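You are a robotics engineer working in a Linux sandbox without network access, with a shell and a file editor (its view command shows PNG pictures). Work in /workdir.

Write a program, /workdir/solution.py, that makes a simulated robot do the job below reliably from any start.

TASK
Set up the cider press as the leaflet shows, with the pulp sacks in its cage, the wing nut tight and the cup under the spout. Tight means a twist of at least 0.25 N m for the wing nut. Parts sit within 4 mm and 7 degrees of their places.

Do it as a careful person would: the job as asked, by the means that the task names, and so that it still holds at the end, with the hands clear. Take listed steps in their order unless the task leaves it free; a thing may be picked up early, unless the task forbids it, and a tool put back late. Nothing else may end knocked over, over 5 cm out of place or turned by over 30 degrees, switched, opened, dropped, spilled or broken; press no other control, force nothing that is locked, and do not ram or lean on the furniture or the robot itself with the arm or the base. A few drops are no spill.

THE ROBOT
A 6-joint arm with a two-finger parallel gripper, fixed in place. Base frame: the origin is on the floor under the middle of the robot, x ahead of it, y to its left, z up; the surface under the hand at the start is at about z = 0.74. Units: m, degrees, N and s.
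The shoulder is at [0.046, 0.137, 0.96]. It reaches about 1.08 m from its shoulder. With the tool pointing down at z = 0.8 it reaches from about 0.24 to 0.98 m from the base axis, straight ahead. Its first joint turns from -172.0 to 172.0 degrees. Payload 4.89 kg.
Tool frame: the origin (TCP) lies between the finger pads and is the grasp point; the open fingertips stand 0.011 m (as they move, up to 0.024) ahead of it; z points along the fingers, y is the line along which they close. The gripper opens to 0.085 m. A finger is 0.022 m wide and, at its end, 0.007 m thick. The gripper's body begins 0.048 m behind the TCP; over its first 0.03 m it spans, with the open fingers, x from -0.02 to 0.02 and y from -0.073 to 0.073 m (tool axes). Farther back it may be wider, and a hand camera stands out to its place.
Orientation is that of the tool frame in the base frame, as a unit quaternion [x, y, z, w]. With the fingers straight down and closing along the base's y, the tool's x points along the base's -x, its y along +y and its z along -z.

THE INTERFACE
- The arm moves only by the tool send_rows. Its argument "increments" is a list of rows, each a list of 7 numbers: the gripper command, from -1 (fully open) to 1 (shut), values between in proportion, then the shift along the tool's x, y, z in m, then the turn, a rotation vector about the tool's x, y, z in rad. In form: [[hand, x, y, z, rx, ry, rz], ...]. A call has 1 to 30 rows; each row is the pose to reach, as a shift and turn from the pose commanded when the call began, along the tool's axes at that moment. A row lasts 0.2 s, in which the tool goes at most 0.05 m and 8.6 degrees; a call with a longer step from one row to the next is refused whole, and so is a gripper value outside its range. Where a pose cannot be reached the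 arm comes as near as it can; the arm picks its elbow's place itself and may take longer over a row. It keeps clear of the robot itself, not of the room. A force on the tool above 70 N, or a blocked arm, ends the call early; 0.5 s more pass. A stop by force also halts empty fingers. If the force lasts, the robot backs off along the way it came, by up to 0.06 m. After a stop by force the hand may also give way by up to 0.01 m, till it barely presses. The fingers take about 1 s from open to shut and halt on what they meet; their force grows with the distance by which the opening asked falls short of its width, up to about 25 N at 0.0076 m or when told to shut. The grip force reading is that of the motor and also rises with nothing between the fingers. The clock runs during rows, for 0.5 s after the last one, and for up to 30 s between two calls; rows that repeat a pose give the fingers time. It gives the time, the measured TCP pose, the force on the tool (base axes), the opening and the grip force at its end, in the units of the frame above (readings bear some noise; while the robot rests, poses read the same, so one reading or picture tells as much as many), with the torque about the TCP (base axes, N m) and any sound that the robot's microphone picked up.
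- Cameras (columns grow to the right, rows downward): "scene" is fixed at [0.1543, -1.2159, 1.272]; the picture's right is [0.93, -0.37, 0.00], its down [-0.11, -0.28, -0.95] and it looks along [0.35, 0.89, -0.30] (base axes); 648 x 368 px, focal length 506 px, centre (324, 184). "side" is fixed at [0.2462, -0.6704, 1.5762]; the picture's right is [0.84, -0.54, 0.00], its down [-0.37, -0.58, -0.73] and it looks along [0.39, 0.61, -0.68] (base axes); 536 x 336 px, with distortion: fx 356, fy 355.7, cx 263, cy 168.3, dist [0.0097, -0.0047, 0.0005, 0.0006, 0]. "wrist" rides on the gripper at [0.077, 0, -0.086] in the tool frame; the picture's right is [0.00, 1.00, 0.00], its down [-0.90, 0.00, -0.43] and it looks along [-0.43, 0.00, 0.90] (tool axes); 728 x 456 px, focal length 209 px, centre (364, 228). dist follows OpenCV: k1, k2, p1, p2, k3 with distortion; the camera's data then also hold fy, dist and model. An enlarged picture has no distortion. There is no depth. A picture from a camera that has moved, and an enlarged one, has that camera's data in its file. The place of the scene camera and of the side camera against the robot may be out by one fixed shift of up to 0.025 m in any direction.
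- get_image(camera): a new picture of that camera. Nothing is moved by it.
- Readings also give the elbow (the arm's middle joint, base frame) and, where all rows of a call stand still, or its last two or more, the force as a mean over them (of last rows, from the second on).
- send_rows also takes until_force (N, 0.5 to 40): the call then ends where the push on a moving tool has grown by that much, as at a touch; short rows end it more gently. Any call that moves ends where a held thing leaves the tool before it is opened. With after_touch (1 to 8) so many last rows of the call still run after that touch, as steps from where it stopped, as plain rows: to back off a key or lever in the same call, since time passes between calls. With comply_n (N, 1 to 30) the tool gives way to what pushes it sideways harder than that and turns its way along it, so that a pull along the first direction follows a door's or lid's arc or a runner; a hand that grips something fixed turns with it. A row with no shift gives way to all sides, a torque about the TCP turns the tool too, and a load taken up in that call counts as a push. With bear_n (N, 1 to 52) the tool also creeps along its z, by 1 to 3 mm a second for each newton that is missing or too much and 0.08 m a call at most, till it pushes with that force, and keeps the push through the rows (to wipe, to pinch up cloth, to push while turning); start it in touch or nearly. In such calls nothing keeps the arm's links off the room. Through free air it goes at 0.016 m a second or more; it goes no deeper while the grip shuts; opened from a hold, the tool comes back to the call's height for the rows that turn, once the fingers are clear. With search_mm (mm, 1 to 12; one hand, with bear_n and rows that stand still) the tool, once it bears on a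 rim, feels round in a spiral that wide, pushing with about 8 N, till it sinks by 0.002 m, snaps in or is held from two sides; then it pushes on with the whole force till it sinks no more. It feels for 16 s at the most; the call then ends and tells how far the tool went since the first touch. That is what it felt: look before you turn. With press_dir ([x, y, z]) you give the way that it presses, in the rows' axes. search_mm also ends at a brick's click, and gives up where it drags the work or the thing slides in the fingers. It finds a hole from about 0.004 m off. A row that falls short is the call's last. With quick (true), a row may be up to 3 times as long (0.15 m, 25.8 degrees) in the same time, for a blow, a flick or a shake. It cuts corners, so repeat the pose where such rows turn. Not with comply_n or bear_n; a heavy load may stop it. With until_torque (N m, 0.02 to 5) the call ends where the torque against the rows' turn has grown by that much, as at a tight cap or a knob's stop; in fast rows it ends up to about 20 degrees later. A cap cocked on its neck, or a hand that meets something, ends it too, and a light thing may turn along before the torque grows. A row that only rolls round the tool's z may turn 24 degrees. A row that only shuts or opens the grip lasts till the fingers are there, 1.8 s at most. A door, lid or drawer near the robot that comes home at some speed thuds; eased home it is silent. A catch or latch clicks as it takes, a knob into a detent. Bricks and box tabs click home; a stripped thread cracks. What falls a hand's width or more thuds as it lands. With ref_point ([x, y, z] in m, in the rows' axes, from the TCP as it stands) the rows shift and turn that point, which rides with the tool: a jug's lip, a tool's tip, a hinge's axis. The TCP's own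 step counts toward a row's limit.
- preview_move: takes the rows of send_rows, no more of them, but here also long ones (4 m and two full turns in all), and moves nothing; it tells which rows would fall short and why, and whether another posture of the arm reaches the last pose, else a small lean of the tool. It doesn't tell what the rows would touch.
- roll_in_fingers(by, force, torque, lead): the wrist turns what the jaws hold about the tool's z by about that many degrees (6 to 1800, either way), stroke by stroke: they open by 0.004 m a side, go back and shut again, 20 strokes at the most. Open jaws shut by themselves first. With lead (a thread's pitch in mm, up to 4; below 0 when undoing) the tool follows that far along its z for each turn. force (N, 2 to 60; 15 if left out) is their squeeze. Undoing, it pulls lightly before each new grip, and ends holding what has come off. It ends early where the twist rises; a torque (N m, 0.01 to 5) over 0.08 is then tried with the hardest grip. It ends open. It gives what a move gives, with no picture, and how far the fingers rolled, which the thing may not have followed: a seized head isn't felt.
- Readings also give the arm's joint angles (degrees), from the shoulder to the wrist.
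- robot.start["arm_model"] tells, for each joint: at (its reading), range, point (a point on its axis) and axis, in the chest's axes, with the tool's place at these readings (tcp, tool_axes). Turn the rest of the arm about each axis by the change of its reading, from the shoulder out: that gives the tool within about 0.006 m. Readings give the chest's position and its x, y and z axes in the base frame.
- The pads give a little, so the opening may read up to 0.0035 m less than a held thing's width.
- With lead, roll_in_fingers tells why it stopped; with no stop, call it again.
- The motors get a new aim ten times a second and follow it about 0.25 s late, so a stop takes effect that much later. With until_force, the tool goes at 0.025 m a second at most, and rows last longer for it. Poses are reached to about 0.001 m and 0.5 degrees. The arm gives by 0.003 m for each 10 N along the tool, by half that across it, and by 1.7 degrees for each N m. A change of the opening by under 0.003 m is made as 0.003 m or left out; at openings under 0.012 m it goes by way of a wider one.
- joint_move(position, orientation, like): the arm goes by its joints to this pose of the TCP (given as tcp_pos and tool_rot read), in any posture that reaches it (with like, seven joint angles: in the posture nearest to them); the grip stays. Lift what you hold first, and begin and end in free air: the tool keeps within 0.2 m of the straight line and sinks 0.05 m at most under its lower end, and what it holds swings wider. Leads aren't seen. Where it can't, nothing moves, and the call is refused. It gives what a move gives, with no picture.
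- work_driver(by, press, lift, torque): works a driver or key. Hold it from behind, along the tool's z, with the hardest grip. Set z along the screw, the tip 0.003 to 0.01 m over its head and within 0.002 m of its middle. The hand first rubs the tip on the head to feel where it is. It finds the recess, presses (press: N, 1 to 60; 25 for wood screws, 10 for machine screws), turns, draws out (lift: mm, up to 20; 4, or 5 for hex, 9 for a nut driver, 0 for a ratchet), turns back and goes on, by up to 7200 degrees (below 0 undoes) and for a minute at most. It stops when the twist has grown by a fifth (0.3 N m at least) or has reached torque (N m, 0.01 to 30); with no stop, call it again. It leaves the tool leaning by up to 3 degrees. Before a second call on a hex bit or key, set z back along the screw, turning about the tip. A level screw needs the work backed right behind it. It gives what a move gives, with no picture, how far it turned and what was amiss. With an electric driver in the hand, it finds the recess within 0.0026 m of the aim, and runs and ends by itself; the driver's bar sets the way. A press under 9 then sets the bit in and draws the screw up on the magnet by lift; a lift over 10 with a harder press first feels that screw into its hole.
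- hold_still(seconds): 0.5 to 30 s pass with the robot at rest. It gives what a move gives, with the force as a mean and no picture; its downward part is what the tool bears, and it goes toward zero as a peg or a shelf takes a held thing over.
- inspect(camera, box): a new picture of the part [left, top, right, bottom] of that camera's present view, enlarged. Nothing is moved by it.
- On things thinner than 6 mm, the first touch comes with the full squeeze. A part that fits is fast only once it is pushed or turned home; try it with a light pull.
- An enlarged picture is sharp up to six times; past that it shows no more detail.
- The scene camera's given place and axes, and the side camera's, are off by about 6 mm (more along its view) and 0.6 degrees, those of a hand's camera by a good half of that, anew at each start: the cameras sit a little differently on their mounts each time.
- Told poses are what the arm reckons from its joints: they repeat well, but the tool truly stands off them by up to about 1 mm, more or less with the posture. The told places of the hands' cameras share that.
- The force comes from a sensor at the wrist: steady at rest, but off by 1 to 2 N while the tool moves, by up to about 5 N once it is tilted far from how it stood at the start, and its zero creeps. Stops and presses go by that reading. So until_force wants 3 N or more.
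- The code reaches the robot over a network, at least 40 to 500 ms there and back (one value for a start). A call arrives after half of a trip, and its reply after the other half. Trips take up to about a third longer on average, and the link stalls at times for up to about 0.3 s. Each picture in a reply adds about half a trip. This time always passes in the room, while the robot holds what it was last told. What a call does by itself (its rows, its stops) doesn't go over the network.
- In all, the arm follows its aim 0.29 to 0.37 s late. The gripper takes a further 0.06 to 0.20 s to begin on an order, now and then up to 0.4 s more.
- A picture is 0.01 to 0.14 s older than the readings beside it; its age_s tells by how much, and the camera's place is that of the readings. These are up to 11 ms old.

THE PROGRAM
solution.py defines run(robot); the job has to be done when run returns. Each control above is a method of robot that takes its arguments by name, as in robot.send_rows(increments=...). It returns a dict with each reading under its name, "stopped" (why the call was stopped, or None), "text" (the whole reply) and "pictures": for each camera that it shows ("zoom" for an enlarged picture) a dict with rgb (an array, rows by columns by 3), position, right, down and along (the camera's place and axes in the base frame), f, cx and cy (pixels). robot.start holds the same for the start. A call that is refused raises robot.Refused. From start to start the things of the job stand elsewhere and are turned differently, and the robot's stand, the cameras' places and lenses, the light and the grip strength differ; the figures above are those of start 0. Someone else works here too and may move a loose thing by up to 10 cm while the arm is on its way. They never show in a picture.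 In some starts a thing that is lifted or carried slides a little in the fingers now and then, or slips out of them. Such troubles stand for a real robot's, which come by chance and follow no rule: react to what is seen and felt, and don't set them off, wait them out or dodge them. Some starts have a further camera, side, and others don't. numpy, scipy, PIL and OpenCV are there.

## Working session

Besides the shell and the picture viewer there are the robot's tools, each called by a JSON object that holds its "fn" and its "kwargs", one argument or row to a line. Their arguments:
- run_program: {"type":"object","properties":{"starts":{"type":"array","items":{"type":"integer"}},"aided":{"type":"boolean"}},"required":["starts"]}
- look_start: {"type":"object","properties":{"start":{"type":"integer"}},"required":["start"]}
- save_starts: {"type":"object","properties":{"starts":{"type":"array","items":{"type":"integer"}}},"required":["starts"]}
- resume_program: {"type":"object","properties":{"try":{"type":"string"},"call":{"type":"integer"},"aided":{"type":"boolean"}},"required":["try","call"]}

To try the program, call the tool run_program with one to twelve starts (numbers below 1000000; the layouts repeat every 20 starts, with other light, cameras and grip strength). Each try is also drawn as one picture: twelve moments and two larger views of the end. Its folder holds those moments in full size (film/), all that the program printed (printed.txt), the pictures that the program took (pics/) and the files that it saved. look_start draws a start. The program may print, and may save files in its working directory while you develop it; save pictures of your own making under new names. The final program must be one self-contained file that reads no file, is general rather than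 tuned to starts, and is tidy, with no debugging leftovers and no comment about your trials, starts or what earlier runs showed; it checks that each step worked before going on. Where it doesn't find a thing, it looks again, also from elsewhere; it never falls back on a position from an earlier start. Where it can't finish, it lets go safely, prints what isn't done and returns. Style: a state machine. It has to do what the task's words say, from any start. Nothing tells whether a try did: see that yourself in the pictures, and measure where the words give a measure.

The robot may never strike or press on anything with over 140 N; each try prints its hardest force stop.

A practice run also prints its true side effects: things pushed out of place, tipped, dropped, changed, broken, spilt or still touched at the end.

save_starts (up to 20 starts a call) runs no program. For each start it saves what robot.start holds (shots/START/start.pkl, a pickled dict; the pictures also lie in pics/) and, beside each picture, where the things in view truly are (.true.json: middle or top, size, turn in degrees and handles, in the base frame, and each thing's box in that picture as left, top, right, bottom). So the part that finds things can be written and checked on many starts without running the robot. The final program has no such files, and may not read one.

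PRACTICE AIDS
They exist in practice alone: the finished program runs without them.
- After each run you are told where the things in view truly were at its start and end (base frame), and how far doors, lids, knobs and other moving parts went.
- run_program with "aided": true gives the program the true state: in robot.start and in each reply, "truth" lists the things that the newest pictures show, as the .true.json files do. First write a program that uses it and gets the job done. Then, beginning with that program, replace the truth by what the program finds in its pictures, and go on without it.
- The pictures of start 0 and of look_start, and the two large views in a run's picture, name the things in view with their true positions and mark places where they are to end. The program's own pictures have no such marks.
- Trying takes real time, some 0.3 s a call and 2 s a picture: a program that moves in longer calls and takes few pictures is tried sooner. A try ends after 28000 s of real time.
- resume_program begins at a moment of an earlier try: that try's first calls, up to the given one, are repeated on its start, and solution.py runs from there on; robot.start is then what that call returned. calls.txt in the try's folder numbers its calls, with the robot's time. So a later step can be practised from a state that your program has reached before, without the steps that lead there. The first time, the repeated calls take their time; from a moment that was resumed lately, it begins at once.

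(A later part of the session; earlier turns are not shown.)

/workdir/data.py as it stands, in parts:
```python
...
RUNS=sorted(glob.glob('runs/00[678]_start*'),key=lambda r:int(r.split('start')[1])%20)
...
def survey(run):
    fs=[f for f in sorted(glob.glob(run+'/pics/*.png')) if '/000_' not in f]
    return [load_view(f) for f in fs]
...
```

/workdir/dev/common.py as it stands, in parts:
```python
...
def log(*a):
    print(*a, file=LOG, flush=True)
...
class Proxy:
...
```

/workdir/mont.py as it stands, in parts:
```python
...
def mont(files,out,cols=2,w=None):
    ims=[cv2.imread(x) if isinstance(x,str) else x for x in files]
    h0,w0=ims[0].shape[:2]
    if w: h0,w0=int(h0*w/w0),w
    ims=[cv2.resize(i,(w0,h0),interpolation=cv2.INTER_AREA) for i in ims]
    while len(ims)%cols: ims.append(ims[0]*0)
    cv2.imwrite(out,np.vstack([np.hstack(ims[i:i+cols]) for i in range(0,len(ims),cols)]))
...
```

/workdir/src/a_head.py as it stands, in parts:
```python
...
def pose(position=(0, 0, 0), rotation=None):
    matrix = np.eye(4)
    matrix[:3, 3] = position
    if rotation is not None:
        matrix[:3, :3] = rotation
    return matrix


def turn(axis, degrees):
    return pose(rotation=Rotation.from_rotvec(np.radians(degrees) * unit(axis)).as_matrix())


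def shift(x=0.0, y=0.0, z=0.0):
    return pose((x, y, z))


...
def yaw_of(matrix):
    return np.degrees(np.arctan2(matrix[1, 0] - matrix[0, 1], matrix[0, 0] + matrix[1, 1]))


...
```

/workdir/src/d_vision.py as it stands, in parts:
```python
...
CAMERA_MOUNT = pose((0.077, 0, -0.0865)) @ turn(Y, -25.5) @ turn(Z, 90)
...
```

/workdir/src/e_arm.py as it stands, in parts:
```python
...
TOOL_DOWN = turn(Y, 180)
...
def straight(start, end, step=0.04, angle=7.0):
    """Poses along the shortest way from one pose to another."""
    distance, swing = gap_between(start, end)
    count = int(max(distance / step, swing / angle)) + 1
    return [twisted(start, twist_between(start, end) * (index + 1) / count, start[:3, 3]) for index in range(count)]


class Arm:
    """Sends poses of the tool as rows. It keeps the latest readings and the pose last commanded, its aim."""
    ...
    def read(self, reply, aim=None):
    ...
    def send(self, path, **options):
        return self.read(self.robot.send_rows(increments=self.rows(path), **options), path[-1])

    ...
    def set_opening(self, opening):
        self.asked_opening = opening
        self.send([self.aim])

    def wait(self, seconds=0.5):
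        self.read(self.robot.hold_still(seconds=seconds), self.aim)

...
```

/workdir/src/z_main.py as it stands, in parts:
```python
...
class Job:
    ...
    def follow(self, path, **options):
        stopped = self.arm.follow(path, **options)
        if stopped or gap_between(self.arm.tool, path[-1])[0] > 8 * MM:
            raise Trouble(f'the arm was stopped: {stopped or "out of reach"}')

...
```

```bash
cd /workdir && cat dev/common.py dev/aided.py dev/nut.py dev/sackdrop.py build.py lib.py mkresume.py data.py tr.py mont.py t6.py
```

```text
# ---- development only ----
import time, json, pickle, traceback
np.set_printoptions(precision=1, suppress=True, linewidth=200)
LOG = open('log.txt', 'w')
def log(*a):
    print(*a, file=LOG, flush=True)
TNAMES={'apple pulp sack':'sack','cage pin':'pin','cider cup':'cup','cider press stand':'stand','drain disc':'disc','half moon plank':'plank','high eyed cage half':'high half','low eyed cage half':'low half','pressing block':'block','spindle sleeve':'sleeve','thrust plate':'plate','wing nut':'nut'}
class Proxy:
    def __init__(self, robot):
        self._r=robot; self.start=robot.start; self.Refused=robot.Refused; self.n=0; self.truth=list(robot.start.get('truth') or []); self.last=[]; self.t=0
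    def __getattr__(self, name):
        f=getattr(self._r,name)
        def call(**k):
            self.n+=1
            r=f(**k)
            if r.get('truth'): self.last=r['truth']
            if 'tcp_pos' in r:
                self.t=r['t']
                o={a:b for a,b in k.items() if a!='increments'}
                extra=' '.join(l for l in r['text'].split('\n') if not any(l.startswith(p) for p in ('t:','tcp_pos','tool_rot','force','wrist_torque','finger_gap','gripper_force','joint','elbow','chest','truth')))
                log(f"  #{self.n} t{r['t']:.0f} {name[:4]}{len(k.get('increments',[]))} {o or ''} p{np.array(r['tcp_pos'])/MM} F{np.array(r['force'])} T{np.round(r['wrist_torque'],2).tolist()} gap{r['finger_gap']/MM:.1f} g{r['gripper_force']:.0f} {r['stopped'] or ''} {extra[:300]}")
            return r
        return call
def truth_guesses(x):
    n=TNAMES[x['name']]; s=SHAPES[n]; t=x['tilt']; out=[]
    if n=='sack' and t>45:
        Rs=[turn(Z,yaw)@b for b in (turn(Y,-90),turn(Y,90)) for yaw in range(0,180,15)]
    else:
        Rs=[turn(turn(Z,a)[:3,0],t if t>=3 else 0)@turn(Z,x['yaw']+90) for a in ([0] if t<3 else range(0,360,30))]
    return n,[shift(*(np.array(x['centre'])-apply(R,s.middle)))@R for R in Rs]
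def overlay(view,items):
    im=view.rgb[:,:,::-1].copy()
    for shape,place,col in items:
        i=shape.outline(apply(inverse(place),view.camera[:3,3]))
        px,_=view.project(apply(place,shape.points[i]))
        for p in px:
            if view.contains(p): cv2.circle(im,tuple((p+.5).astype(int).tolist()),1,col,-1)
    return im
def rel(a,b):
    """b relative to a, printed"""
    d=inverse(a)@b
    return f"{d[:3,3]/MM} {np.degrees(rotation_vector(d))}"

import io, base64, zlib
RESUME=None
class _P(pickle.Pickler):
    def persistent_id(self,o):
        if isinstance(o,type) and globals().get(o.__name__) is o and o.__module__==Thing.__module__: return ('class',o.__name__)
        if isinstance(o,Shape): return ('shape',[k for k,v in SHAPES.items() if v is o][0])
        if isinstance(o,Proxy): return ('robot',)
        if isinstance(o,View): return ('view',)
def save_state(job,name):
    d=dict(job.__dict__); d['views']=[]
    d={k:v for k,v in d.items() if not callable(v)}
    st=job.robot.start; w=st['pictures']['wrist']
    _P(open(f'state_{job.robot.n:04d}_{name}.pkl','wb')).dump((name,job.robot.n,d,{'pictures':{'wrist':dict(f=w['f'],cx=w['cx'],cy=w['cy'],rgb=np.zeros(w['rgb'].shape[:2]+(0,)))},'truth':job.robot.truth}))
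def load_state(cls,robot):
    class U(pickle.Unpickler):
        def persistent_load(self,p):
            return globals()[p[1]] if p[0]=='class' else SHAPES[p[1]] if p[0]=='shape' else robot if p[0]=='robot' else None
    name,n,d,start=U(io.BytesIO(zlib.decompress(base64.b64decode(RESUME)))).load()
    robot.start=start; robot.truth=start['truth']; robot.n=n
    job=cls.__new__(cls); job.__dict__.update(d)
    return job,getattr(job,name)
class Dev(Job):
    STOP=None
    def spot_stand(self, view):
        st=[x for x in self.robot.truth if 'stand' in x['name']][0]
        return shift(*st['centre'][:2],.74)@turn(Z,st['yaw']+90)@shift(.0325)
    def detect_all(self, views, side):
        for x in self.robot.truth:
            if x['name'] not in TNAMES: continue
            n,G=truth_guesses(x)
            if n=='stand' or (x['centre'][1]-self.world.stand.place[1,3])*side<0: continue
            P,sc=max((fit(views,SHAPES[n],g,reaches=(6,3),most=120) for g in G),key=lambda a:a[1])
            if n=='pin':
                P=G[0]; self.world.things.append(Thing('holder',fit(views,SHAPES['holder'],shift(*x['centre'][:2],.751),prior=stiffness((5,5,.5),(.1,.1,1)))[0]))
            self.world.things.append(Thing(n,P))
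    def survey(self):
        st=[x for x in self.robot.truth if 'stand' in x['name']][0]
        log('  mount',rel(CAMERA_MOUNT,self.arm.mount),'stand vs truth',(apply(self.world.stand.place,(-.0325,0,0))-(*st['centre'][:2],.74))/MM)
        return super().survey()
    def refit(self, thing, views, **o):
        before=thing.place
        sc=super().refit(thing,views,**o)
        tr=[x for x in self.robot.last if TNAMES.get(x['name'])==thing.kind]
        x=min(tr,key=lambda x:np.linalg.norm(x['centre']-thing.middle)) if tr else None
        log(f'  fit {thing.kind} sup {sc:.2f} moved {rel(before,thing.place)} tilt {tilt_of(thing.place):.1f}', x and f"| vs truth {(thing.middle-x['centre'])/MM} yaw {wrapped(yaw_of(thing.place)-x['yaw']-90):.1f} tilt {x['tilt']}")
        cv2.imwrite(f'fit_{self.robot.n:03d}.jpg',np.hstack([overlay(v,[(thing.shape,thing.place,(0,255,0))]) for v in views]))
        return sc
    def measure_hold(self):
        before=self.grasp.tool
        pic=self.arm.picture; keep=[]
        self.arm.picture=lambda *a: (keep.append(pic(*a)),keep[-1])[1]
        sc=super().measure_hold(); del self.arm.picture
        m=self.part.shape.middle
        tr=[x for x in self.robot.last if TNAMES.get(x['name'])==self.part.kind]
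        x=min(tr,key=lambda x:np.linalg.norm(x['centre']-self.part.middle)) if tr else None
        log(f'  hold sup {sc:.2f} shift(tool) {(apply(inverse(self.grasp.tool),m)-apply(inverse(before),m))/MM} turn {np.degrees(rotation_vector(inverse(self.grasp.tool)@before))}', x and f"| vs truth {(self.part.middle-x['centre'])/MM} tilt {tilt_of(self.part.place):.1f}/{x['tilt']}")
        cv2.imwrite(f'hold_{self.robot.n:03d}.jpg',overlay(keep[-1],[(self.part.shape,self.part.place,(0,255,0))]))
        return sc
    def run(self, state=None):
        state=state or self.find_stand
        while state:
            log(f'== {state.__name__} {self.step and self.step.name} #{self.robot.n} t{self.robot.t:.0f}')
            save_state(self,state.__name__)
            if self.STOP and self.step and (state.__name__,self.step.kind)==self.STOP: break
            state=state()
def run(robot):
    job,state=load_state(Dev,Proxy(robot)) if RESUME else (Dev(Proxy(robot)),None)
    try: job.run(state)
    except Exception:
        log(traceback.format_exc()); print(job.step and job.step.name, traceback.format_exc()[-300:])
def run(robot):
    robot=Proxy(robot); robot.n=511
    arm=Arm.__new__(Arm); arm.robot=robot; arm.asked_opening=0.045; arm.mount=CAMERA_MOUNT
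    arm.read(robot.hold_still(seconds=.5))
    def nut():
        robot.get_image(camera='wrist')
        log('NUT',[(x['name'][:5],x['centre'],x['yaw'],x['tilt']) for x in robot.last if x['name'] in('wing nut','thrust plate','cider press stand')])
    z=1.0078
    base=pose((.7829,.1461,0),(turn(Z,yaw_of(arm.aim@TOOL_DOWN))@TOOL_DOWN)[:3,:3])@turn(Z,-20)
    first=True
    for k in range(7):
        self_up=shift(z=.032)@arm.aim
        arm.follow([self_up]); 
        start=base@turn(Z,-160 if first else -180+0)
        start=base@turn(Z,-160)
        arm.follow(straight(arm.aim,shift(z=z+.032)@base@turn(Z,-80))+straight(shift(z=z+.032)@base@turn(Z,-80),shift(z=z+.032)@start))
        arm.follow(straight(arm.aim,shift(z=z)@start,.005),until_force=5)
        arm.set_opening(0)
        st=arm.follow([shift(z=z-.004*a/360)@start@turn(Z,a) for a in range(6,181,6)],until_torque=.12)
        nut(); z-=.002
        if st:
            for j in range(14):
                arm.send([arm.aim@turn(Z,3)]*3); 
                if abs(arm.torque[2])>.7: break
            nut(); arm.set_opening(.045); nut(); break
        arm.set_opening(.045)
class Exp(Dev):
    def next_step(self):
        if sum(t.step is not None for t in self.world.things)<2: return super().next_step()
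        arm=self.arm; W=self.world
        sack=self.part=min(W.of_kind('sack'),key=lambda t:tilt_of(t.place)); self.step=self.steps[6]
        spot=self.steps[7].seats(W.stand.place)[0]
        def truth():
            arm.picture(self.surroundings(sack,.08))
            return min([x for x in self.robot.last if 'sack' in x['name']],key=lambda x:np.linalg.norm(x['centre']-sack.middle))
        for y,floor,h,pre in TRIALS:
          try:
            w=43.8*MM
            g=Grasp(shift(37.6*MM,y*MM,(floor+6)*MM)@turn(Z,90 if y<0 else -90)@TOOL_DOWN@shift(z=6*MM-fingertip_reach(w)),w)
            self.grasp=g; arm.asked_opening=.056
            for k in range(3):
                tool=sack.place@g.tool
                if gap_between(arm.aim,shift(z=.05)@tool)[0]<.04: self.follow([shift(z=.05)@tool])
                else: self.go(shift(z=.05)@tool)
                x=truth()
                if x['tilt']>20: log('TRIAL fell'); return None
                P=truth_guesses(x)[1][0]; d=gap_between(P,sack.place); sack.place=P
                if d[0]<.003 and d[1]<3: break
            tool=sack.place@g.tool
            self.follow(straight(arm.aim,tool,.01)); arm.set_opening(0)
            self.load=sack,g
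            goal=shift(z=h*MM)@spot
            if gap_between(arm.aim,goal@g.tool)[0]<.09: self.follow([shift(z=.03)@arm.aim,goal@g.tool])
            else: self.go(goal@g.tool)
            self.measure_hold()
            c=apply(goal,sack.shape.middle)
            self.follow([twisted(goal,np.r_[0,0,0,goal[:3,0]*np.radians(pre)],c)@self.grasp.tool])
            a=truth()
            arm.set_opening(.050); self.load=None
            self.follow([shift(z=.03)@arm.aim])
            sack.place=spot
            b=truth()
            d=spot[:3,:3].T@(np.array(b['centre'])-a['centre'])/MM
            log('TRIAL',y,floor,h,pre,'->',*d.round().astype(int),int(b['yaw']-a['yaw']),b['tilt'])
            sack.place=truth_guesses(b)[1][0]
          except Trouble as e:
            log('TRIAL trouble',e); self.load=None; arm.set_opening(.06); self.follow([shift(z=.08)@arm.aim])
        return None
TRIALS=[(-23,53,41,0),(-23,53,41,5),(-23,53,41,10),(-23,53,41,15),(-23,59,35,0),(-23,59,35,5),(-23,59,35,10),(-23,59,35,15),(-19,59,41,5),(-19,59,41,10)]*5
def run(robot):
    job=Exp(Proxy(robot))
    try: job.run()
    except Exception:
        log(traceback.format_exc()); print(traceback.format_exc()[-300:])
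import glob,sys
main=sys.argv[1:] or ['src/z_main.py']
open('solution.py','w').write(''.join(open(f).read() for f in sorted(glob.glob('src/[a-y]_*.py'))+main))
import glob as _g
exec(compile(''.join(open(f).read() for f in sorted(_g.glob('/workdir/src/[a-y]_*.py'))),'lib_all','exec'))
import sys,glob,base64,zlib,subprocess
f=sorted(glob.glob(f'runs/{sys.argv[1]}/state_{int(sys.argv[2]):04d}_*.pkl'))
want=[a for a in sys.argv[3:] if not a.endswith('.py')]
f=[x for x in f if not want or x.endswith(want[0]+'.pkl')][-1]; print(f)
open('/tmp/res.py','w').write(f"\nRESUME={base64.b64encode(zlib.compress(open(f,'rb').read()))!r}\n")
subprocess.run(['python3','build.py','src/z_main.py','dev/common.py','dev/aided.py']+[a for a in sys.argv[3:] if a.endswith('.py')]+['/tmp/res.py'])
from lib import *
import glob, json, tr, pickle, time
RUNS=sorted(glob.glob('runs/00[678]_start*'),key=lambda r:int(r.split('start')[1])%20)
def load_view(png,opening=.085,mount=CAMERA_MOUNT):
    d=json.load(open(png[:-4]+'.json')); d['rgb']=cv2.imread(png)[:,:,::-1].copy()
    return View(d,opening,mount)
def survey(run):
    fs=[f for f in sorted(glob.glob(run+'/pics/*.png')) if '/000_' not in f]
    return [load_view(f) for f in fs]
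NAMES={'apple pulp sack':'sack','cage pin':'pin','cider cup':'cup','cider press stand':'stand','drain disc':'disc','half moon plank':'plank','high eyed cage half':'high half','low eyed cage half':'low half','pressing block':'block','spindle sleeve':'sleeve','thrust plate':'plate','wing nut':'nut'}
def truth_guesses(x):
    """candidate model poses for a truth entry"""
    n=NAMES[x['name']]; s=SHAPES[n]; yaw=x['yaw']+90
    if n=='nut' : yaw=x['yaw']+90
    out=[]
    t=x['tilt']
    axes=[0] if t<3 else range(0,360,30)
    for a in axes:
        R=turn(turn(Z,a)[:3,0],t if t>=3 else 0)@turn(Z,yaw)
        P=shift(*(np.array(x['centre'])-apply(R,s.middle)))@R
        out.append(P)
    return n,out
def draw(view,items,scale=1):
    im=cv2.resize(view.rgb[:,:,::-1],None,fx=scale,fy=scale)
    for shape,place,col in items:
        i=shape.outline(apply(inverse(place),view.camera[:3,3]))
        px,_=view.project(apply(place,shape.points[i]))
        for p in px:
            if view.contains(p): cv2.circle(im,tuple(((p+.5)*scale).astype(int).tolist()),1 if scale>1 else 0,col,-1)
    return im
import os
CAL=pickle.load(open('cal.pkl','rb')) if os.path.exists('cal.pkl') else {}
def calibrated(run):
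    V=survey(run); Q,M=CAL[run]
    for v in V: v.mount=M
    return V,Q
def lying_guesses(x):
    s=SHAPES['sack']; out=[]
    for base in (turn(Y,-90),turn(Y,90)):
        for yaw in range(0,180,15):
            R=turn(Z,yaw)@base
            out.append(shift(*(np.array(x['centre'])-apply(R,s.middle)))@R)
    return out
def ortho(v,frame,z,x=(-.35,.45),y=(-.6,.6),px=.002):
    xs=np.arange(x[1],x[0],-px); ys=np.arange(y[1],y[0],-px)
    G=np.stack(np.broadcast_arrays(xs[:,None],ys[None,:],z),-1)
    p,_=v.project(apply(frame,G)); p=p.astype(np.float32)
    return cv2.remap(v.rgb[:,:,::-1].copy(),p[...,0],p[...,1],cv2.INTER_LINEAR)
import json,pickle
def truth(s):
    th={}
    for c in ['scene','wrist','side']:
        try: t=json.load(open(f'/workdir/shots/{s}/pics/000_{c}.true.json'))
        except: continue
        for x in t['things']: th[(x['name'],tuple(x['centre']))]=x
    return [th[k] for k in sorted(th)]
import cv2,numpy as np,sys
def mont(files,out,cols=2,w=None):
    ims=[cv2.imread(x) if isinstance(x,str) else x for x in files]
    h0,w0=ims[0].shape[:2]
    if w: h0,w0=int(h0*w/w0),w
    ims=[cv2.resize(i,(w0,h0),interpolation=cv2.INTER_AREA) for i in ims]
    while len(ims)%cols: ims.append(ims[0]*0)
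    cv2.imwrite(out,np.vstack([np.hstack(ims[i:i+cols]) for i in range(0,len(ims),cols)]))
if __name__=='__main__':
    mont(sys.argv[3:],'v/a.png',int(sys.argv[1]),int(sys.argv[2]) or None)
from data import *
import sys
np.set_printoptions(precision=1,suppress=True,linewidth=160)
GT=pickle.load(open('gt.pkl','rb'))
t=time.time()
print({k:len(grasps_of(k)) for k in PINCHES},time.time()-t)
def world_of(run):
    V,Q=calibrated(run); W=World(Q)
    for side,vs in ((-1,V[6:9]),(1,V[9:12])):
        P,sc=fit(vs,SHAPES['mat'],Q@shift(-.02,side*.29),reaches=(25,12,5,2),prior=stiffness((30,30,.01),(.05,.05,5)))
        W.things+=[Thing('mat',P),Thing('leaflet' if side<0 else 'cloth',P)]
    for n,P,sc,x in GT[run]:
        if n=='pin':
            P=shift(*x['centre'][:2],.752)
            W.things.append(Thing('holder',P))
        W.things.append(Thing(n,P))
    return W
for run in RUNS[int(sys.argv[1]):int(sys.argv[2])]:
    s=int(run.split('start')[1])%20
    K=Kinematics(pickle.load(open(f'shots/{s}/start.pkl','rb')))
    W=world_of(run); PL=Planner(W,K); line=f'{s}: '; t=time.time()
    for st in leaflet():
        th=[x for x in W.of_kind(st.kind) if x.step is None][0]
        goals=[shift(z=st.drop)@g for g in st.seats(W.stand.place)]
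        r=PL.transfers(th,goals)
        if r:
            g,goal=r; a,b=th.place@g.tool,goal@g.tool
            ro=PL.route(a,b,g.width,(th,g))
            line+=f"{st.kind[:4]} {lean_of(a):.0f}/{W.clearance(hand_shape(g.opening(SPARE_TO_TAKE)),a,[th])/MM:.0f}/{W.clearance(hand_shape(g.opening(SPARE_TO_LEAVE)),b,[th])/MM:.0f}{'' if ro else ' NOROUTE'} "
        else: line+=f'{st.kind[:4]} NONE '
        if len(sys.argv)>3: print(line[-30:],round(time.time()-t,1),flush=True)
        th.place=st.seats(W.stand.place)[0]; th.step=st
    print(line,round(time.time()-t))
```

View /workdir/start0/pics/000_side.png

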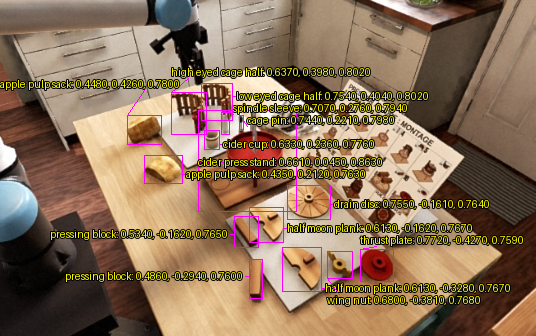

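```bash
cd /workdir && ls runs | tail -20; cut -c1-220 runs/014_start1/log.txt | tail -50; tail -45 runs/014_start1/calls.txt | cut -c1-150
```

```text
007_start30
007_start31
007_start7
007_start9
008_start32
008_start33
008_start34
008_start36
008_start37
008_start38
008_start39
009_start1
009_start7
010_start7
011_start1
011_start15
012_start15
012_start7
013_start1
014_start1
  #542 t864 send3  p[ 783.3  147.2 1033.1] F[0.3 0.9 0. ] T[-0.08, 0.03, 0.01] gap45.1 g0  
  #543 t866 send7 {'until_force': 5} p[ 783.6  147.  1001.4] F[-0.1  0.9  0.6] T[-0.12, -0.04, 0.02] gap45.1 g0  
  #544 t868 send1  p[ 783.8  145.6 1001.8] F[ 0.2 -2.8  1. ] T[-0.19, -0.04, -0.01] gap31.7 g32  mean force: [0.13, -1.8, 1.0]
  #545 t877 send27 {'until_torque': 0.12} p[ 783.6  146.  1001.1] F[ 3.3 -0.8  2.7] T[-0.13, -0.01, 0.07] gap29.4 g32  
  #546 t878 send3 {'until_torque': 0.12} p[ 783.7  145.5 1001. ] F[ 2.1 -0.4  4.5] T[-0.34, -0.2, 0.04] gap29.4 g32  
NUT [('cider', [0.75, 0.145, 0.863], -90.0, 0), ('thrus', [0.783, 0.144, 0.959], -154.0, 0), ('wing ', [0.782, 0.145, 0.992], -151.0, 0)]
  #548 t880 send1  p[ 783.7  145.5 1001. ] F[-0.2  1.1  0.4] T[-0.13, -0.04, 0.01] gap45.1 g0  mean force: [-0.32, 1.13, 0.49]
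  #549 t881 send1  p[ 782.7  146.6 1031. ] F[-0.4  0.6 -0.2] T[-0.05, -0.08, 0.0] gap45.1 g0  
  #550 t887 send24  p[ 782.9  147.1 1030.8] F[-0.2  0.8  0. ] T[-0.08, -0.05, 0.0] gap45.1 g0  
  #551 t888 send3  p[ 782.8  147.  1030.8] F[-0.3  0.8  0.3] T[-0.08, -0.05, 0.01] gap45.1 g0  
  #552 t891 send7 {'until_force': 5} p[782.5 146.5 999.5] F[-0.2  0.5  0.4] T[-0.03, -0.05, 0.03] gap45.1 g0  
  #553 t893 send1  p[782.9 145.3 999.7] F[-0.2 -1.8  1. ] T[-0.1, -0.06, 0.03] gap29.4 g32  mean force: [-0.11, -1.22, 0.78]
  #554 t899 send27 {'until_torque': 0.12} p[782.2 145.2 998.9] F[ 0.7 -3.5  2.5] T[-0.06, 0.01, 0.05] gap29.4 g31  
  #555 t900 send3 {'until_torque': 0.12} p[782.4 145.2 998.8] F[-2.8 -2.2  2.1] T[-0.22, -0.12, 0.07] gap29.4 g32  
NUT [('cider', [0.75, 0.145, 0.863], -90.0, 0), ('thrus', [0.783, 0.144, 0.959], -154.0, 0), ('wing ', [0.782, 0.145, 0.991], 29.0, 0)]
  #557 t902 send1  p[782.3 145.2 998.8] F[-0.5  0.9  0.3] T[-0.09, -0.08, 0.02] gap45.1 g0  mean force: [-0.36, 0.69, 0.42]
  #558 t904 send1  p[ 783.   146.2 1029. ] F[0.  0.7 0.1] T[-0.06, 0.02, 0.01] gap45.1 g0  
  #559 t909 send24  p[ 783.4  146.8 1029.4] F[0.  0.9 0.1] T[-0.11, -0.02, 0.03] gap45.1 g0  
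  #560 t910 send3  p[ 783.4  146.8 1029.4] F[0.  0.4 0.3] T[-0.01, -0.01, 0.01] gap45.1 g0  
  #561 t913 send7 {'until_force': 5} p[782.4 147.2 997.6] F[-0.3  0.8  0.6] T[-0.08, -0.05, 0.01] gap45.1 g0  
  #562 t915 send1  p[782.4 145.3 997.7] F[-0.6 -3.3  1.2] T[-0.13, -0.01, 0.01] gap29.4 g32  mean force: [-0.35, -1.29, 0.89]
  #563 t922 send27 {'until_torque': 0.12} p[782.3 145.4 996.9] F[-3.1 -2.   2.6] T[-0.07, -0.07, 0.06] gap29.4 g32  
  #564 t923 send3 {'until_torque': 0.12} p[782.5 145.4 996.8] F[-2.7 -2.4  4.3] T[-0.05, 0.04, 0.05] gap29.4 g31  
NUT [('cider', [0.75, 0.145, 0.863], -90.0, 0), ('thrus', [0.783, 0.144, 0.959], -154.0, 0), ('wing ', [0.782, 0.145, 0.99], -152.0, 0)]
  #566 t925 send1  p[782.5 145.4 996.8] F[0.  0.5 0.5] T[-0.04, 0.0, 0.01] gap45.1 g0  mean force: [0.11, 0.64, 0.56]
  #567 t926 send1  p[ 783.2  146.2 1027.1] F[-0.4  0.6 -0.2] T[-0.06, -0.07, 0.03] gap45.1 g0  
  #568 t932 send24  p[ 782.3  147.  1028.7] F[-3.5  2.2  5.1] T[-0.1, 0.05, -0.05] gap45.1 g0  
  #569 t933 send3  p[ 783.1  146.9 1028.8] F[-2.8  1.   5.5] T[-0.17, -0.01, -0.03] gap45.1 g0  
  #570 t934 send7 {'until_force': 5} p[ 783.2  147.1 1028.7] F[0.6 1.4 3.1] T[-0.11, -0.07, 0.02] gap45.1 g0 stopped in row 3: the force on the tool changed by as much as was asked; the commanded pose now lies on the row
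  #571 t936 send1  p[ 783.2  146.9 1028.8] F[0.  0.7 0.4] T[-0.08, -0.04, 0.0] gap0.0 g26  mean force: [0.17, 0.56, 1.49]
  #572 t945 send27 {'until_torque': 0.12} p[ 782.2  143.5 1020.7] F[-6.2 -3.5 52.4] T[-0.28, 0.45, 0.09] gap0.0 g22  
  #573 t946 send3 {'until_torque': 0.12} p[ 784.8  144.7 1020.7] F[-1.   1.8  7.1] T[-0.1, 0.05, 0.01] gap0.0 g26 stopped in row 2: the force on the tool passed its limit at 100 N (the readings are from after the stop); 
NUT [('cider', [0.75, 0.145, 0.863], -90.0, 0), ('thrus', [0.783, 0.144, 0.959], -154.0, 0), ('wing ', [0.782, 0.145, 0.99], 141.0, 0)]
  #575 t948 send3  p[ 784.5  143.8 1020.7] F[-0.4  0.5  6.4] T[-0.09, 0.04, 0.06] gap0.0 g26  mean force: [-0.3, 0.4, 6.58] stops so far: 1, the hardest at 100 N
  #576 t949 send3  p[ 784.5  143.2 1020.7] F[-0.3  0.8  6.7] T[-0.1, 0.06, 0.04] gap0.0 g26  mean force: [-0.47, 0.41, 6.45] stops so far: 1, the hardest at 100 N
  #577 t950 send3  p[ 784.4  143.1 1020.7] F[ 0.1 -2.5  6.3] T[-0.13, 0.12, 0.06] gap0.0 g26  mean force: [0.21, -2.25, 6.44] stops so far: 1, the hardest at 100 N
  #578 t952 send3  p[ 784.5  143.2 1020.7] F[-2.1 -1.   6.7] T[-0.06, 0.08, 0.06] gap0.0 g25  mean force: [-2.05, -1.04, 6.47] stops so far: 1, the hardest at 100 N
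  #579 t953 send3  p[ 784.4  143.2 1020.7] F[-0.2 -2.3  6.4] T[-0.12, 0.06, 0.06] gap0.0 g26  mean force: [-0.33, -2.28, 6.34] stops so far: 1, the hardest at 100 N
  #580 t955 send3  p[ 784.5  142.7 1020.6] F[-0.8  3.2  6.5] T[-0.02, 0.05, 0.02] gap0.0 g22  mean force: [-0.57, 2.27, 6.58] stops so far: 1, the hardest at 100 N
  #581 t956 send3  p[ 784.2  141.1 1020.7] F[-1.5  6.6  6.1] T[0.04, 0.0, 0.01] gap0.0 g26  mean force: [-0.49, 5.66, 6.26] stops so far: 1, the hardest at 100 N
  #582 t958 send3  p[ 783.3  139.  1021. ] F[-3.2  9.8  8.1] T[0.11, -0.08, 0.06] gap0.0 g26  mean force: [-2.11, 8.98, 6.77] stops so far: 1, the hardest at 100 N
  #583 t959 send3  p[ 783.   137.5 1021.1] F[-5.4 14.   8.3] T[0.16, 0.05, 0.1] gap0.0 g26  mean force: [-4.94, 12.45, 7.6] stops so far: 1, the hardest at 100 N
  #584 t960 send3  p[ 782.3  135.8 1021.4] F[-6.8 16.5  8.3] T[0.22, 0.0, 0.12] gap0.0 g26  mean force: [-6.61, 15.9, 8.48] stops so far: 1, the hardest at 100 N
  #585 t962 send3  p[ 782.   132.9 1022.3] F[-7.7 16.7  9.6] T[0.24, 0.06, 0.13] gap0.0 g25  mean force: [-7.53, 16.83, 9.27] stops so far: 1, the hardest at 100 N
  #586 t963 send3  p[ 782.1  131.2 1022.6] F[-7.6 17.2 10.5] T[0.2, -0.04, 0.12] gap0.0 g26  mean force: [-7.36, 17.44, 10.57] stops so far: 1, the hardest at 100 N
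  #587 t965 send3  p[ 782.   127.1 1023.7] F[-7.3 17.  12.7] T[0.25, 0.03, 0.14] gap0.0 g25  mean force: [-7.89, 17.35, 12.79] stops so far: 1, the hardest at 100 N
  #588 t966 send3  p[ 782.2  124.  1024.2] F[-5.8 17.6 15.3] T[0.22, -0.04, 0.12] gap0.0 g26  mean force: [-6.04, 17.38, 14.09] stops so far: 1, the hardest at 100 N
NUT [('cider', [0.75, 0.139, 0.867], -90.0, 2), ('thrus', [0.783, 0.134, 0.962], -155.0, 2), ('wing ', [0.782, 0.134, 0.993], 119.0, 2)]
  #590 t970 send1  p[ 781.1  130.1 1026. ] F[-0.3  1.6  2.4] T[-0.04, -0.05, 0.01] gap46.7 g0  mean force: [-0.27, 2.7, 2.0] stops so far: 1, the hardest at 100 N
NUT [('cider', [0.75, 0.145, 0.863], -90.0, 0), ('thrus', [0.783, 0.144, 0.959], -155.0, 0), ('wing ', [0.782, 0.145, 0.99], 107.0, 0)]
547 878.3 s get_image
548 880.3 s send_rows
549 881.3 s send_rows
550 887.0 s send_rows
551 888.5 s send_rows
552 890.7 s send_rows
553 892.7 s send_rows
554 899.0 s send_rows
555 900.4 s send_rows
556 900.6 s get_image
557 902.4 s send_rows
558 903.5 s send_rows
559 909.1 s send_rows
560 910.5 s send_rows
561 912.8 s send_rows
562 914.8 s send_rows
563 921.5 s send_rows
564 922.9 s send_rows
565 923.1 s get_image
566 925.1 s send_rows
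567 926.2 s send_rows
568 931.8 s send_rows
569 933.2 s send_rows
570 934.5 s send_rows
571 936.4 s send_rows
572 944.6 s send_rows
573 945.7 s send_rows
574 945.9 s get_image
575 947.5 s send_rows
576 948.9 s send_rows
577 950.3 s send_rows
578 951.7 s send_rows
579 953.2 s send_rows
580 954.6 s send_rows
581 956.0 s send_rows
582 957.5 s send_rows
583 958.9 s send_rows
584 960.4 s send_rows
585 961.8 s send_rows
586 963.2 s send_rows
587 964.7 s send_rows
588 966.3 s send_rows
589 966.5 s get_image
590 969.5 s send_rows
591 969.8 s get_image
```

```bash
cd /workdir && cat > dev/nut.py <<'EOF'
def run(robot):
    robot=Proxy(robot); robot.n=566
    arm=Arm.__new__(Arm); arm.robot=robot; arm.asked_opening=0.045; arm.mount=CAMERA_MOUNT
    arm.read(robot.hold_still(seconds=.5))
    def nut():
        robot.get_image(camera='wrist')
        log('NUT',[(x['name'][:5],x['centre'],x['yaw'],x['tilt']) for x in robot.last if x['name'] in('wing nut','thrust plate','cider press stand','pressing block')])
    z=0.9743+.0284
    start=pose((.7826,.1454,0),(turn(Z,yaw_of(arm.aim@TOOL_DOWN))@TOOL_DOWN)[:3,:3])@turn(Z,-180)
    for k in range(8):
        arm.follow([shift(z=z+.034-arm.aim[2,3])@arm.aim])
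        arm.follow([shift(z=z+.034)@start@turn(Z,a) for a in range(160,-1,-20)])
        if arm.follow(straight(arm.aim,shift(z=z)@start,.005),until_force=5): return
        arm.set_opening(0)
        if arm.opening<.026: return
        arm.wait(1)
        st=arm.follow([shift(z=z-.002*a/360)@start@turn(Z,a) for a in range(4,181,4)],until_torque=.12,until_force=12)
        nut(); z-=.001
        if st:
            arm.wait(1)
            for j in range(30):
                arm.send([arm.aim@turn(Z,2)]*4)
                if abs(arm.torque[2])>.55 or np.linalg.norm(arm.force)>14: break
                if j%5==4: nut()
            nut(); arm.set_opening(.045); nut(); arm.follow([shift(z=.05)@arm.aim]); break
        arm.set_opening(.045)
EOF
python3 build.py src/z_main.py dev/common.py dev/nut.py
```

```text
(no output)
```

{"fn": "resume_program", "kwargs": {
  "try": "014_start1",
  "call": 566,
  "aided": true
}}

```text
start 1: the program ran to its end; ended at 1109 s after 79 calls; force stops 0; side effects: none; picture: runs/015_start1/film.png
truly, at the start (base frame, m): cider press stand middle [0.75, 0.145, 0.863], turned -90.0 degrees; drain disc middle [0.855, -0.06, 0.764], turned -90.0 degrees; spindle sleeve middle [0.749, 0.381, 0.794], turned 107.0 degrees; low eyed cage half middle [0.869, 0.49, 0.802], turned -90.0 degrees; high eyed cage half middle [0.73, 0.549, 0.802], turned 64.0 degrees; cage pin middle [0.9, 0.308, 0.798], turned -90.0 degrees; apple pulp sack middle [0.567, 0.45, 0.775], turned 75.0 degrees; half moon plank middle [0.714, -0.062, 0.767], turned -90.0 degrees; pressing block middle [0.634, -0.062, 0.765], turned 0.0 degrees; cage pin middle [0.85, 0.308, 0.798], turned -90.0 degrees; apple pulp sack middle [0.647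, 0.373, 0.787], turned -90.0 degrees; half moon plank middle [0.69, -0.283, 0.767], turned 103.0 degrees; pressing block middle [0.557, -0.279, 0.753], turned 137.0 degrees; thrust plate middle [0.886, -0.282, 0.763], turned 180.0 degrees; cider cup middle [0.733, 0.293, 0.776], turned -47.0 degrees; wing nut middle [0.79, -0.23, 0.768], turned -90.0 degrees
truly, at the end (base frame, m): cider press stand middle [0.75, 0.145, 0.863], turned -90.0 degrees; drain disc middle [0.782, 0.146, 0.842], turned -88.0 degrees; low eyed cage half middle [0.817, 0.145, 0.88], turned -89.0 degrees; high eyed cage half middle [0.749, 0.145, 0.88], turned 90.0 degrees; cage pin middle [0.782, 0.231, 0.898], turned -179.0 degrees; apple pulp sack middle [0.822, 0.136, 0.873], turned -100.0 degrees; half moon plank middle [0.814, 0.144, 0.923], turned -90.0 degrees; pressing block middle [0.78, 0.171, 0.935], turned 90.0 degrees; cage pin middle [0.784, 0.058, 0.898], turned 19.0 degrees; apple pulp sack middle [0.744, 0.139, 0.873], turned 94.0 degrees; half moon plank middle [0.749, 0.144, 0.923], turned 90.0 degrees; pressing block middle [0.78, 0.118, 0.935], turned 90.0 degrees; thrust plate middle [0.783, 0.144, 0.959], turned -154.0 degrees; cider cup middle [0.733, 0.293, 0.776], turned -47.0 degrees; wing nut middle [0.782, 0.145, 0.986], turned -94.0 degrees; striped t-shirt middle [1.047, 0.305, 0.772], its own corners (two of the hem, then the upper outer ends) [[1.126, 0.31, 0.741], [1.054, 0.301, 0.741], [0.998, 0.404, 0.741], [1.102, 0.228, 0.741]], the middle of its top edge [0.963, 0.328, 0.745], 20% lying open
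```

```bash
cd /workdir; cut -c1-230 runs/015_start1/log.txt | tail -52
```

```text
  #594 t1001 send30 {'until_torque': 0.12, 'until_force': 12} p[ 782.3  145.1 1000.2] F[-2.5 -1.7  1.8] T[-0.08, 0.11, 0.08] gap29.4 g32  
  #595 t1004 send15 {'until_torque': 0.12, 'until_force': 12} p[ 782.3  145.3 1000. ] F[-2.  -2.1  1. ] T[0.09, 0.14, 0.03] gap29.4 g31  
NUT [('cider', [0.75, 0.145, 0.863], -90.0, 0), ('press', [0.781, 0.171, 0.935], 90.0, 0), ('press', [0.78, 0.118, 0.935], 90.0, 0), ('thrus', [0.783, 0.144, 0.959], -154.0, 0), ('wing ', [0.782, 0.145, 0.988], 29.0, 0)]
  #597 t1006 send1  p[ 782.3  145.3 1000. ] F[0.6 0.6 0.7] T[-0.02, 0.07, 0.02] gap45.1 g0  mean force: [-0.14, 0.0, 0.78]
  #598 t1007 send1  p[ 782.5  145.8 1033.1] F[0.6 0.2 0.8] T[0.02, 0.08, 0.0] gap45.1 g0  
  #599 t1013 send24  p[ 782.5  145.5 1033.7] F[0.2 0.6 0.6] T[-0.05, 0.02, 0.02] gap45.1 g0  
  #600 t1014 send3  p[ 782.7  145.6 1033.7] F[0.2 0.6 0.1] T[-0.04, 0.01, 0.02] gap45.1 g0  
  #601 t1017 send7 {'until_force': 5} p[783.  145.6 999.6] F[0.2 0.4 1.1] T[-0.03, 0.01, 0.02] gap45.1 g0  
  #602 t1018 send1  p[783.  145.6 999.6] F[0.6 0.  1.1] T[-0.08, -0.13, 0.02] gap29.4 g32  mean force: [0.35, 0.45, 1.11]
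  #603 t1020 hold0 {'seconds': 1} p[783.  145.6 999.6] F[-0.5  0.3  1.6] T[0.16, 0.04, 0.03] gap29.4 g32  mean force: [0.33, 0.33, 1.32]
  #604 t1027 send30 {'until_torque': 0.12, 'until_force': 12} p[782.3 145.  999.2] F[-1.6 -1.5  0.4] T[0.01, 0.12, 0.07] gap29.4 g32  
  #605 t1031 send15 {'until_torque': 0.12, 'until_force': 12} p[782.1 145.4 998.9] F[-3.  -2.3  1.2] T[0.1, -0.03, 0.05] gap29.4 g32  
NUT [('cider', [0.75, 0.145, 0.863], -90.0, 0), ('press', [0.781, 0.171, 0.935], 90.0, 0), ('press', [0.78, 0.118, 0.935], 90.0, 0), ('thrus', [0.783, 0.144, 0.959], -154.0, 0), ('wing ', [0.782, 0.145, 0.987], -152.0, 0)]
  #607 t1033 send1  p[782.1 145.3 998.9] F[0.  0.5 0.7] T[-0.03, 0.0, 0.03] gap45.1 g0  mean force: [-0.04, 0.4, 0.79]
  #608 t1034 send1  p[ 781.7  145.3 1032.1] F[-0.1  0.6  0.4] T[-0.06, -0.05, 0.03] gap45.1 g0  
  #609 t1040 send24  p[ 783.4  145.3 1032.6] F[-0.2  0.7  0.3] T[-0.07, -0.03, 0.01] gap45.1 g0  
  #610 t1041 send3  p[ 783.   145.5 1032.7] F[-0.1  0.4  0.4] T[-0.04, -0.03, 0.04] gap45.1 g0  
  #611 t1043 send7 {'until_force': 5} p[782.9 145.8 997.9] F[-0.3  0.4  1. ] T[-0.02, -0.09, 0.02] gap45.1 g0  
  #612 t1045 send1  p[782.8 145.6 998.3] F[ 0.8 -1.5  1.2] T[-0.03, 0.11, -0.01] gap29.4 g32  mean force: [0.14, -0.39, 1.16]
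  #613 t1047 hold0 {'seconds': 1} p[782.8 145.7 998.3] F[ 0.1 -1.6  1.8] T[0.1, 0.1, -0.01] gap29.4 g32  mean force: [0.29, -1.16, 1.2]
  #614 t1055 send30 {'until_torque': 0.12, 'until_force': 12} p[782.4 145.1 997.8] F[-0.8  0.7  0.7] T[-0.13, -0.22, 0.05] gap29.4 g32  
  #615 t1060 send15 {'until_torque': 0.12, 'until_force': 12} p[782.1 145.5 997.5] F[-0.4 -0.1  1.5] T[0.25, 0.02, 0.02] gap29.4 g32  
NUT [('cider', [0.75, 0.145, 0.863], -90.0, 0), ('press', [0.781, 0.171, 0.935], 90.0, 0), ('press', [0.78, 0.118, 0.935], 90.0, 0), ('thrus', [0.783, 0.144, 0.959], -154.0, 0), ('wing ', [0.782, 0.145, 0.986], 29.0, 0)]
  #617 t1061 send1  p[782.1 145.5 997.5] F[0.  0.3 0.9] T[-0.01, -0.02, 0.03] gap45.1 g0  mean force: [0.11, 0.34, 0.83]
  #618 t1062 send1  p[ 782.1  145.4 1032. ] F[0.2 0.3 0.2] T[-0.02, 0.01, 0.03] gap45.1 g0  
  #619 t1068 send24  p[ 782.6  145.7 1032.1] F[-0.2  0.4  0.4] T[-0.05, -0.05, 0.02] gap45.1 g0  
  #620 t1070 send3  p[ 782.7  145.6 1032.1] F[-0.2  0.5  0.3] T[-0.06, -0.05, 0.02] gap45.1 g0  
  #621 t1072 send7 {'until_force': 5} p[783.1 145.2 998. ] F[-0.1  0.6  0.7] T[-0.05, -0.05, 0.03] gap45.1 g0  
  #622 t1073 send1  p[783.1 145.3 998.2] F[0.2 1.  0.9] T[0.11, -0.09, 0.03] gap29.4 g31  mean force: [-0.11, 0.86, 0.93]
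  #623 t1075 hold0 {'seconds': 1} p[783.1 145.3 998.2] F[0.5 1.1 0.8] T[-0.19, -0.09, 0.04] gap29.4 g32  mean force: [-0.14, 1.14, 1.07]
  #624 t1081 send30 {'until_torque': 0.12, 'until_force': 12} p[782.6 144.8 997.7] F[0.3 0.6 1.6] T[-0.07, -0.08, -0.1] gap29.4 g32 stopped in row 25: the torque grew by the amount asked; the commanded pose is now the measured one
NUT [('cider', [0.75, 0.145, 0.863], -90.0, 0), ('press', [0.781, 0.171, 0.935], 90.0, 0), ('press', [0.78, 0.118, 0.935], 90.0, 0), ('thrus', [0.783, 0.144, 0.959], -155.0, 0), ('wing ', [0.782, 0.145, 0.986], -69.0, 0)]
  #626 t1083 hold0 {'seconds': 1} p[782.6 144.8 997.7] F[0.2 0.4 0.6] T[-0.01, -0.23, 0.09] gap29.4 g32  mean force: [0.48, 0.49, 1.21]
  #627 t1085 send4  p[782.6 144.8 997.7] F[-0.3  0.5  0.5] T[-0.05, -0.27, 0.17] gap29.4 g32  mean force: [0.18, 0.37, 1.15]
  #628 t1086 send4  p[782.6 144.8 997.7] F[0.9 0.1 0.8] T[0.02, 0.05, 0.2] gap29.4 g32  mean force: [0.0, 0.34, 1.17]
  #629 t1088 send4  p[782.2 144.8 997.8] F[-1.5  0.2  2.2] T[0.01, 0.14, 0.23] gap29.4 g32  mean force: [-0.26, 0.12, 1.2]
  #630 t1090 send4  p[782.2 144.8 997.8] F[0.6 0.1 0.6] T[-0.03, -0.29, 0.21] gap29.4 g32  mean force: [-0.09, 0.07, 1.13]
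  #631 t1091 send4  p[782.2 144.8 997.7] F[1.  0.1 0.6] T[0.04, 0.11, 0.27] gap29.4 g31  mean force: [0.03, 0.1, 1.02]
NUT [('cider', [0.75, 0.145, 0.863], -90.0, 0), ('press', [0.781, 0.171, 0.935], 90.0, 0), ('press', [0.78, 0.118, 0.935], 90.0, 0), ('thrus', [0.783, 0.144, 0.959], -154.0, 0), ('wing ', [0.782, 0.145, 0.986], -79.0, 0)]
  #633 t1093 send4  p[782.2 144.8 997.7] F[0.7 0.  0.8] T[0.0, -0.23, 0.25] gap29.4 g31  mean force: [0.21, -0.05, 1.08]
  #634 t1095 send4  p[782.1 144.8 997.7] F[-0.9  0.5  1.5] T[-0.07, 0.15, 0.33] gap29.4 g32  mean force: [0.03, 0.32, 1.11]
  #635 t1097 send4  p[782.1 144.8 997.7] F[0.  0.1 1.7] T[0.11, 0.32, 0.36] gap29.4 g32  mean force: [0.19, 0.08, 1.08]
  #636 t1098 send4  p[782.1 144.8 997.7] F[-1.1  0.3  1.8] T[-0.04, 0.14, 0.37] gap29.4 g32  mean force: [0.18, 0.21, 0.97]
  #637 t1100 send4  p[782.1 144.8 997.7] F[0.6 0.1 0.6] T[-0.11, -0.31, 0.33] gap29.4 g32  mean force: [0.16, 0.29, 1.14]
NUT [('cider', [0.75, 0.145, 0.863], -90.0, 0), ('press', [0.781, 0.171, 0.935], 90.0, 0), ('press', [0.78, 0.118, 0.935], 90.0, 0), ('thrus', [0.783, 0.144, 0.959], -154.0, 0), ('wing ', [0.782, 0.145, 0.986], -88.0, 0)]
  #639 t1102 send4  p[782.1 144.8 997.7] F[-1.3  0.2  2.2] T[-0.02, 0.17, 0.46] gap29.4 g32  mean force: [0.22, -0.02, 1.04]
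  #640 t1104 send4  p[782.  144.9 997.7] F[0.6 0.2 0.7] T[0.15, 0.32, 0.51] gap29.4 g32  mean force: [0.4, 0.06, 0.86]
  #641 t1105 send4  p[782.  144.9 997.7] F[-0.5 -0.1  1.5] T[0.15, 0.23, 0.56] gap29.4 g32  mean force: [0.1, -0.06, 0.89]
NUT [('cider', [0.75, 0.145, 0.863], -90.0, 0), ('press', [0.78, 0.171, 0.935], 90.0, 0), ('press', [0.78, 0.118, 0.935], 90.0, 0), ('thrus', [0.783, 0.144, 0.959], -154.0, 0), ('wing ', [0.782, 0.145, 0.986], -94.0, 0)]
  #643 t1107 send1  p[782.  144.9 997.7] F[0.1 0.1 0.5] T[0.01, -0.01, 0.03] gap45.1 g0  mean force: [0.19, -0.02, 0.45]
NUT [('cider', [0.75, 0.145, 0.863], -90.0, 0), ('press', [0.78, 0.171, 0.935], 90.0, 0), ('press', [0.78, 0.118, 0.935], 90.0, 0), ('thrus', [0.783, 0.144, 0.959], -154.0, 0), ('wing ', [0.782, 0.145, 0.986], -94.0, 0)]
  #645 t1108 send2  p[ 782.1  144.8 1047.5] F[ 0.2  0.1 -0.4] T[0.01, 0.0, 0.01] gap45.1 g0  
```

```bash
cd /workdir
python3 - <<'EOF'
from data import *
from mont import mont
ims=[]
for run in [RUNS[0],RUNS[3],RUNS[17]]:
    V=survey(run); print(run,[round(v.focal) for v in V])
    ims+=[V[i].rgb[:,:,::-1] for i in (7,10)]
mont(ims,'v/a.png',2)
EOF
```

```text
runs/006_start0 [209, 494, 470, 606, 430, 607, 356, 467, 431, 357, 467, 432]
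runs/007_start23 [209, 496, 470, 606, 429, 611, 358, 467, 434, 358, 470, 431]
runs/008_start38 [209, 496, 468, 614, 431, 614, 357, 358, 429, 357, 467, 432]
```

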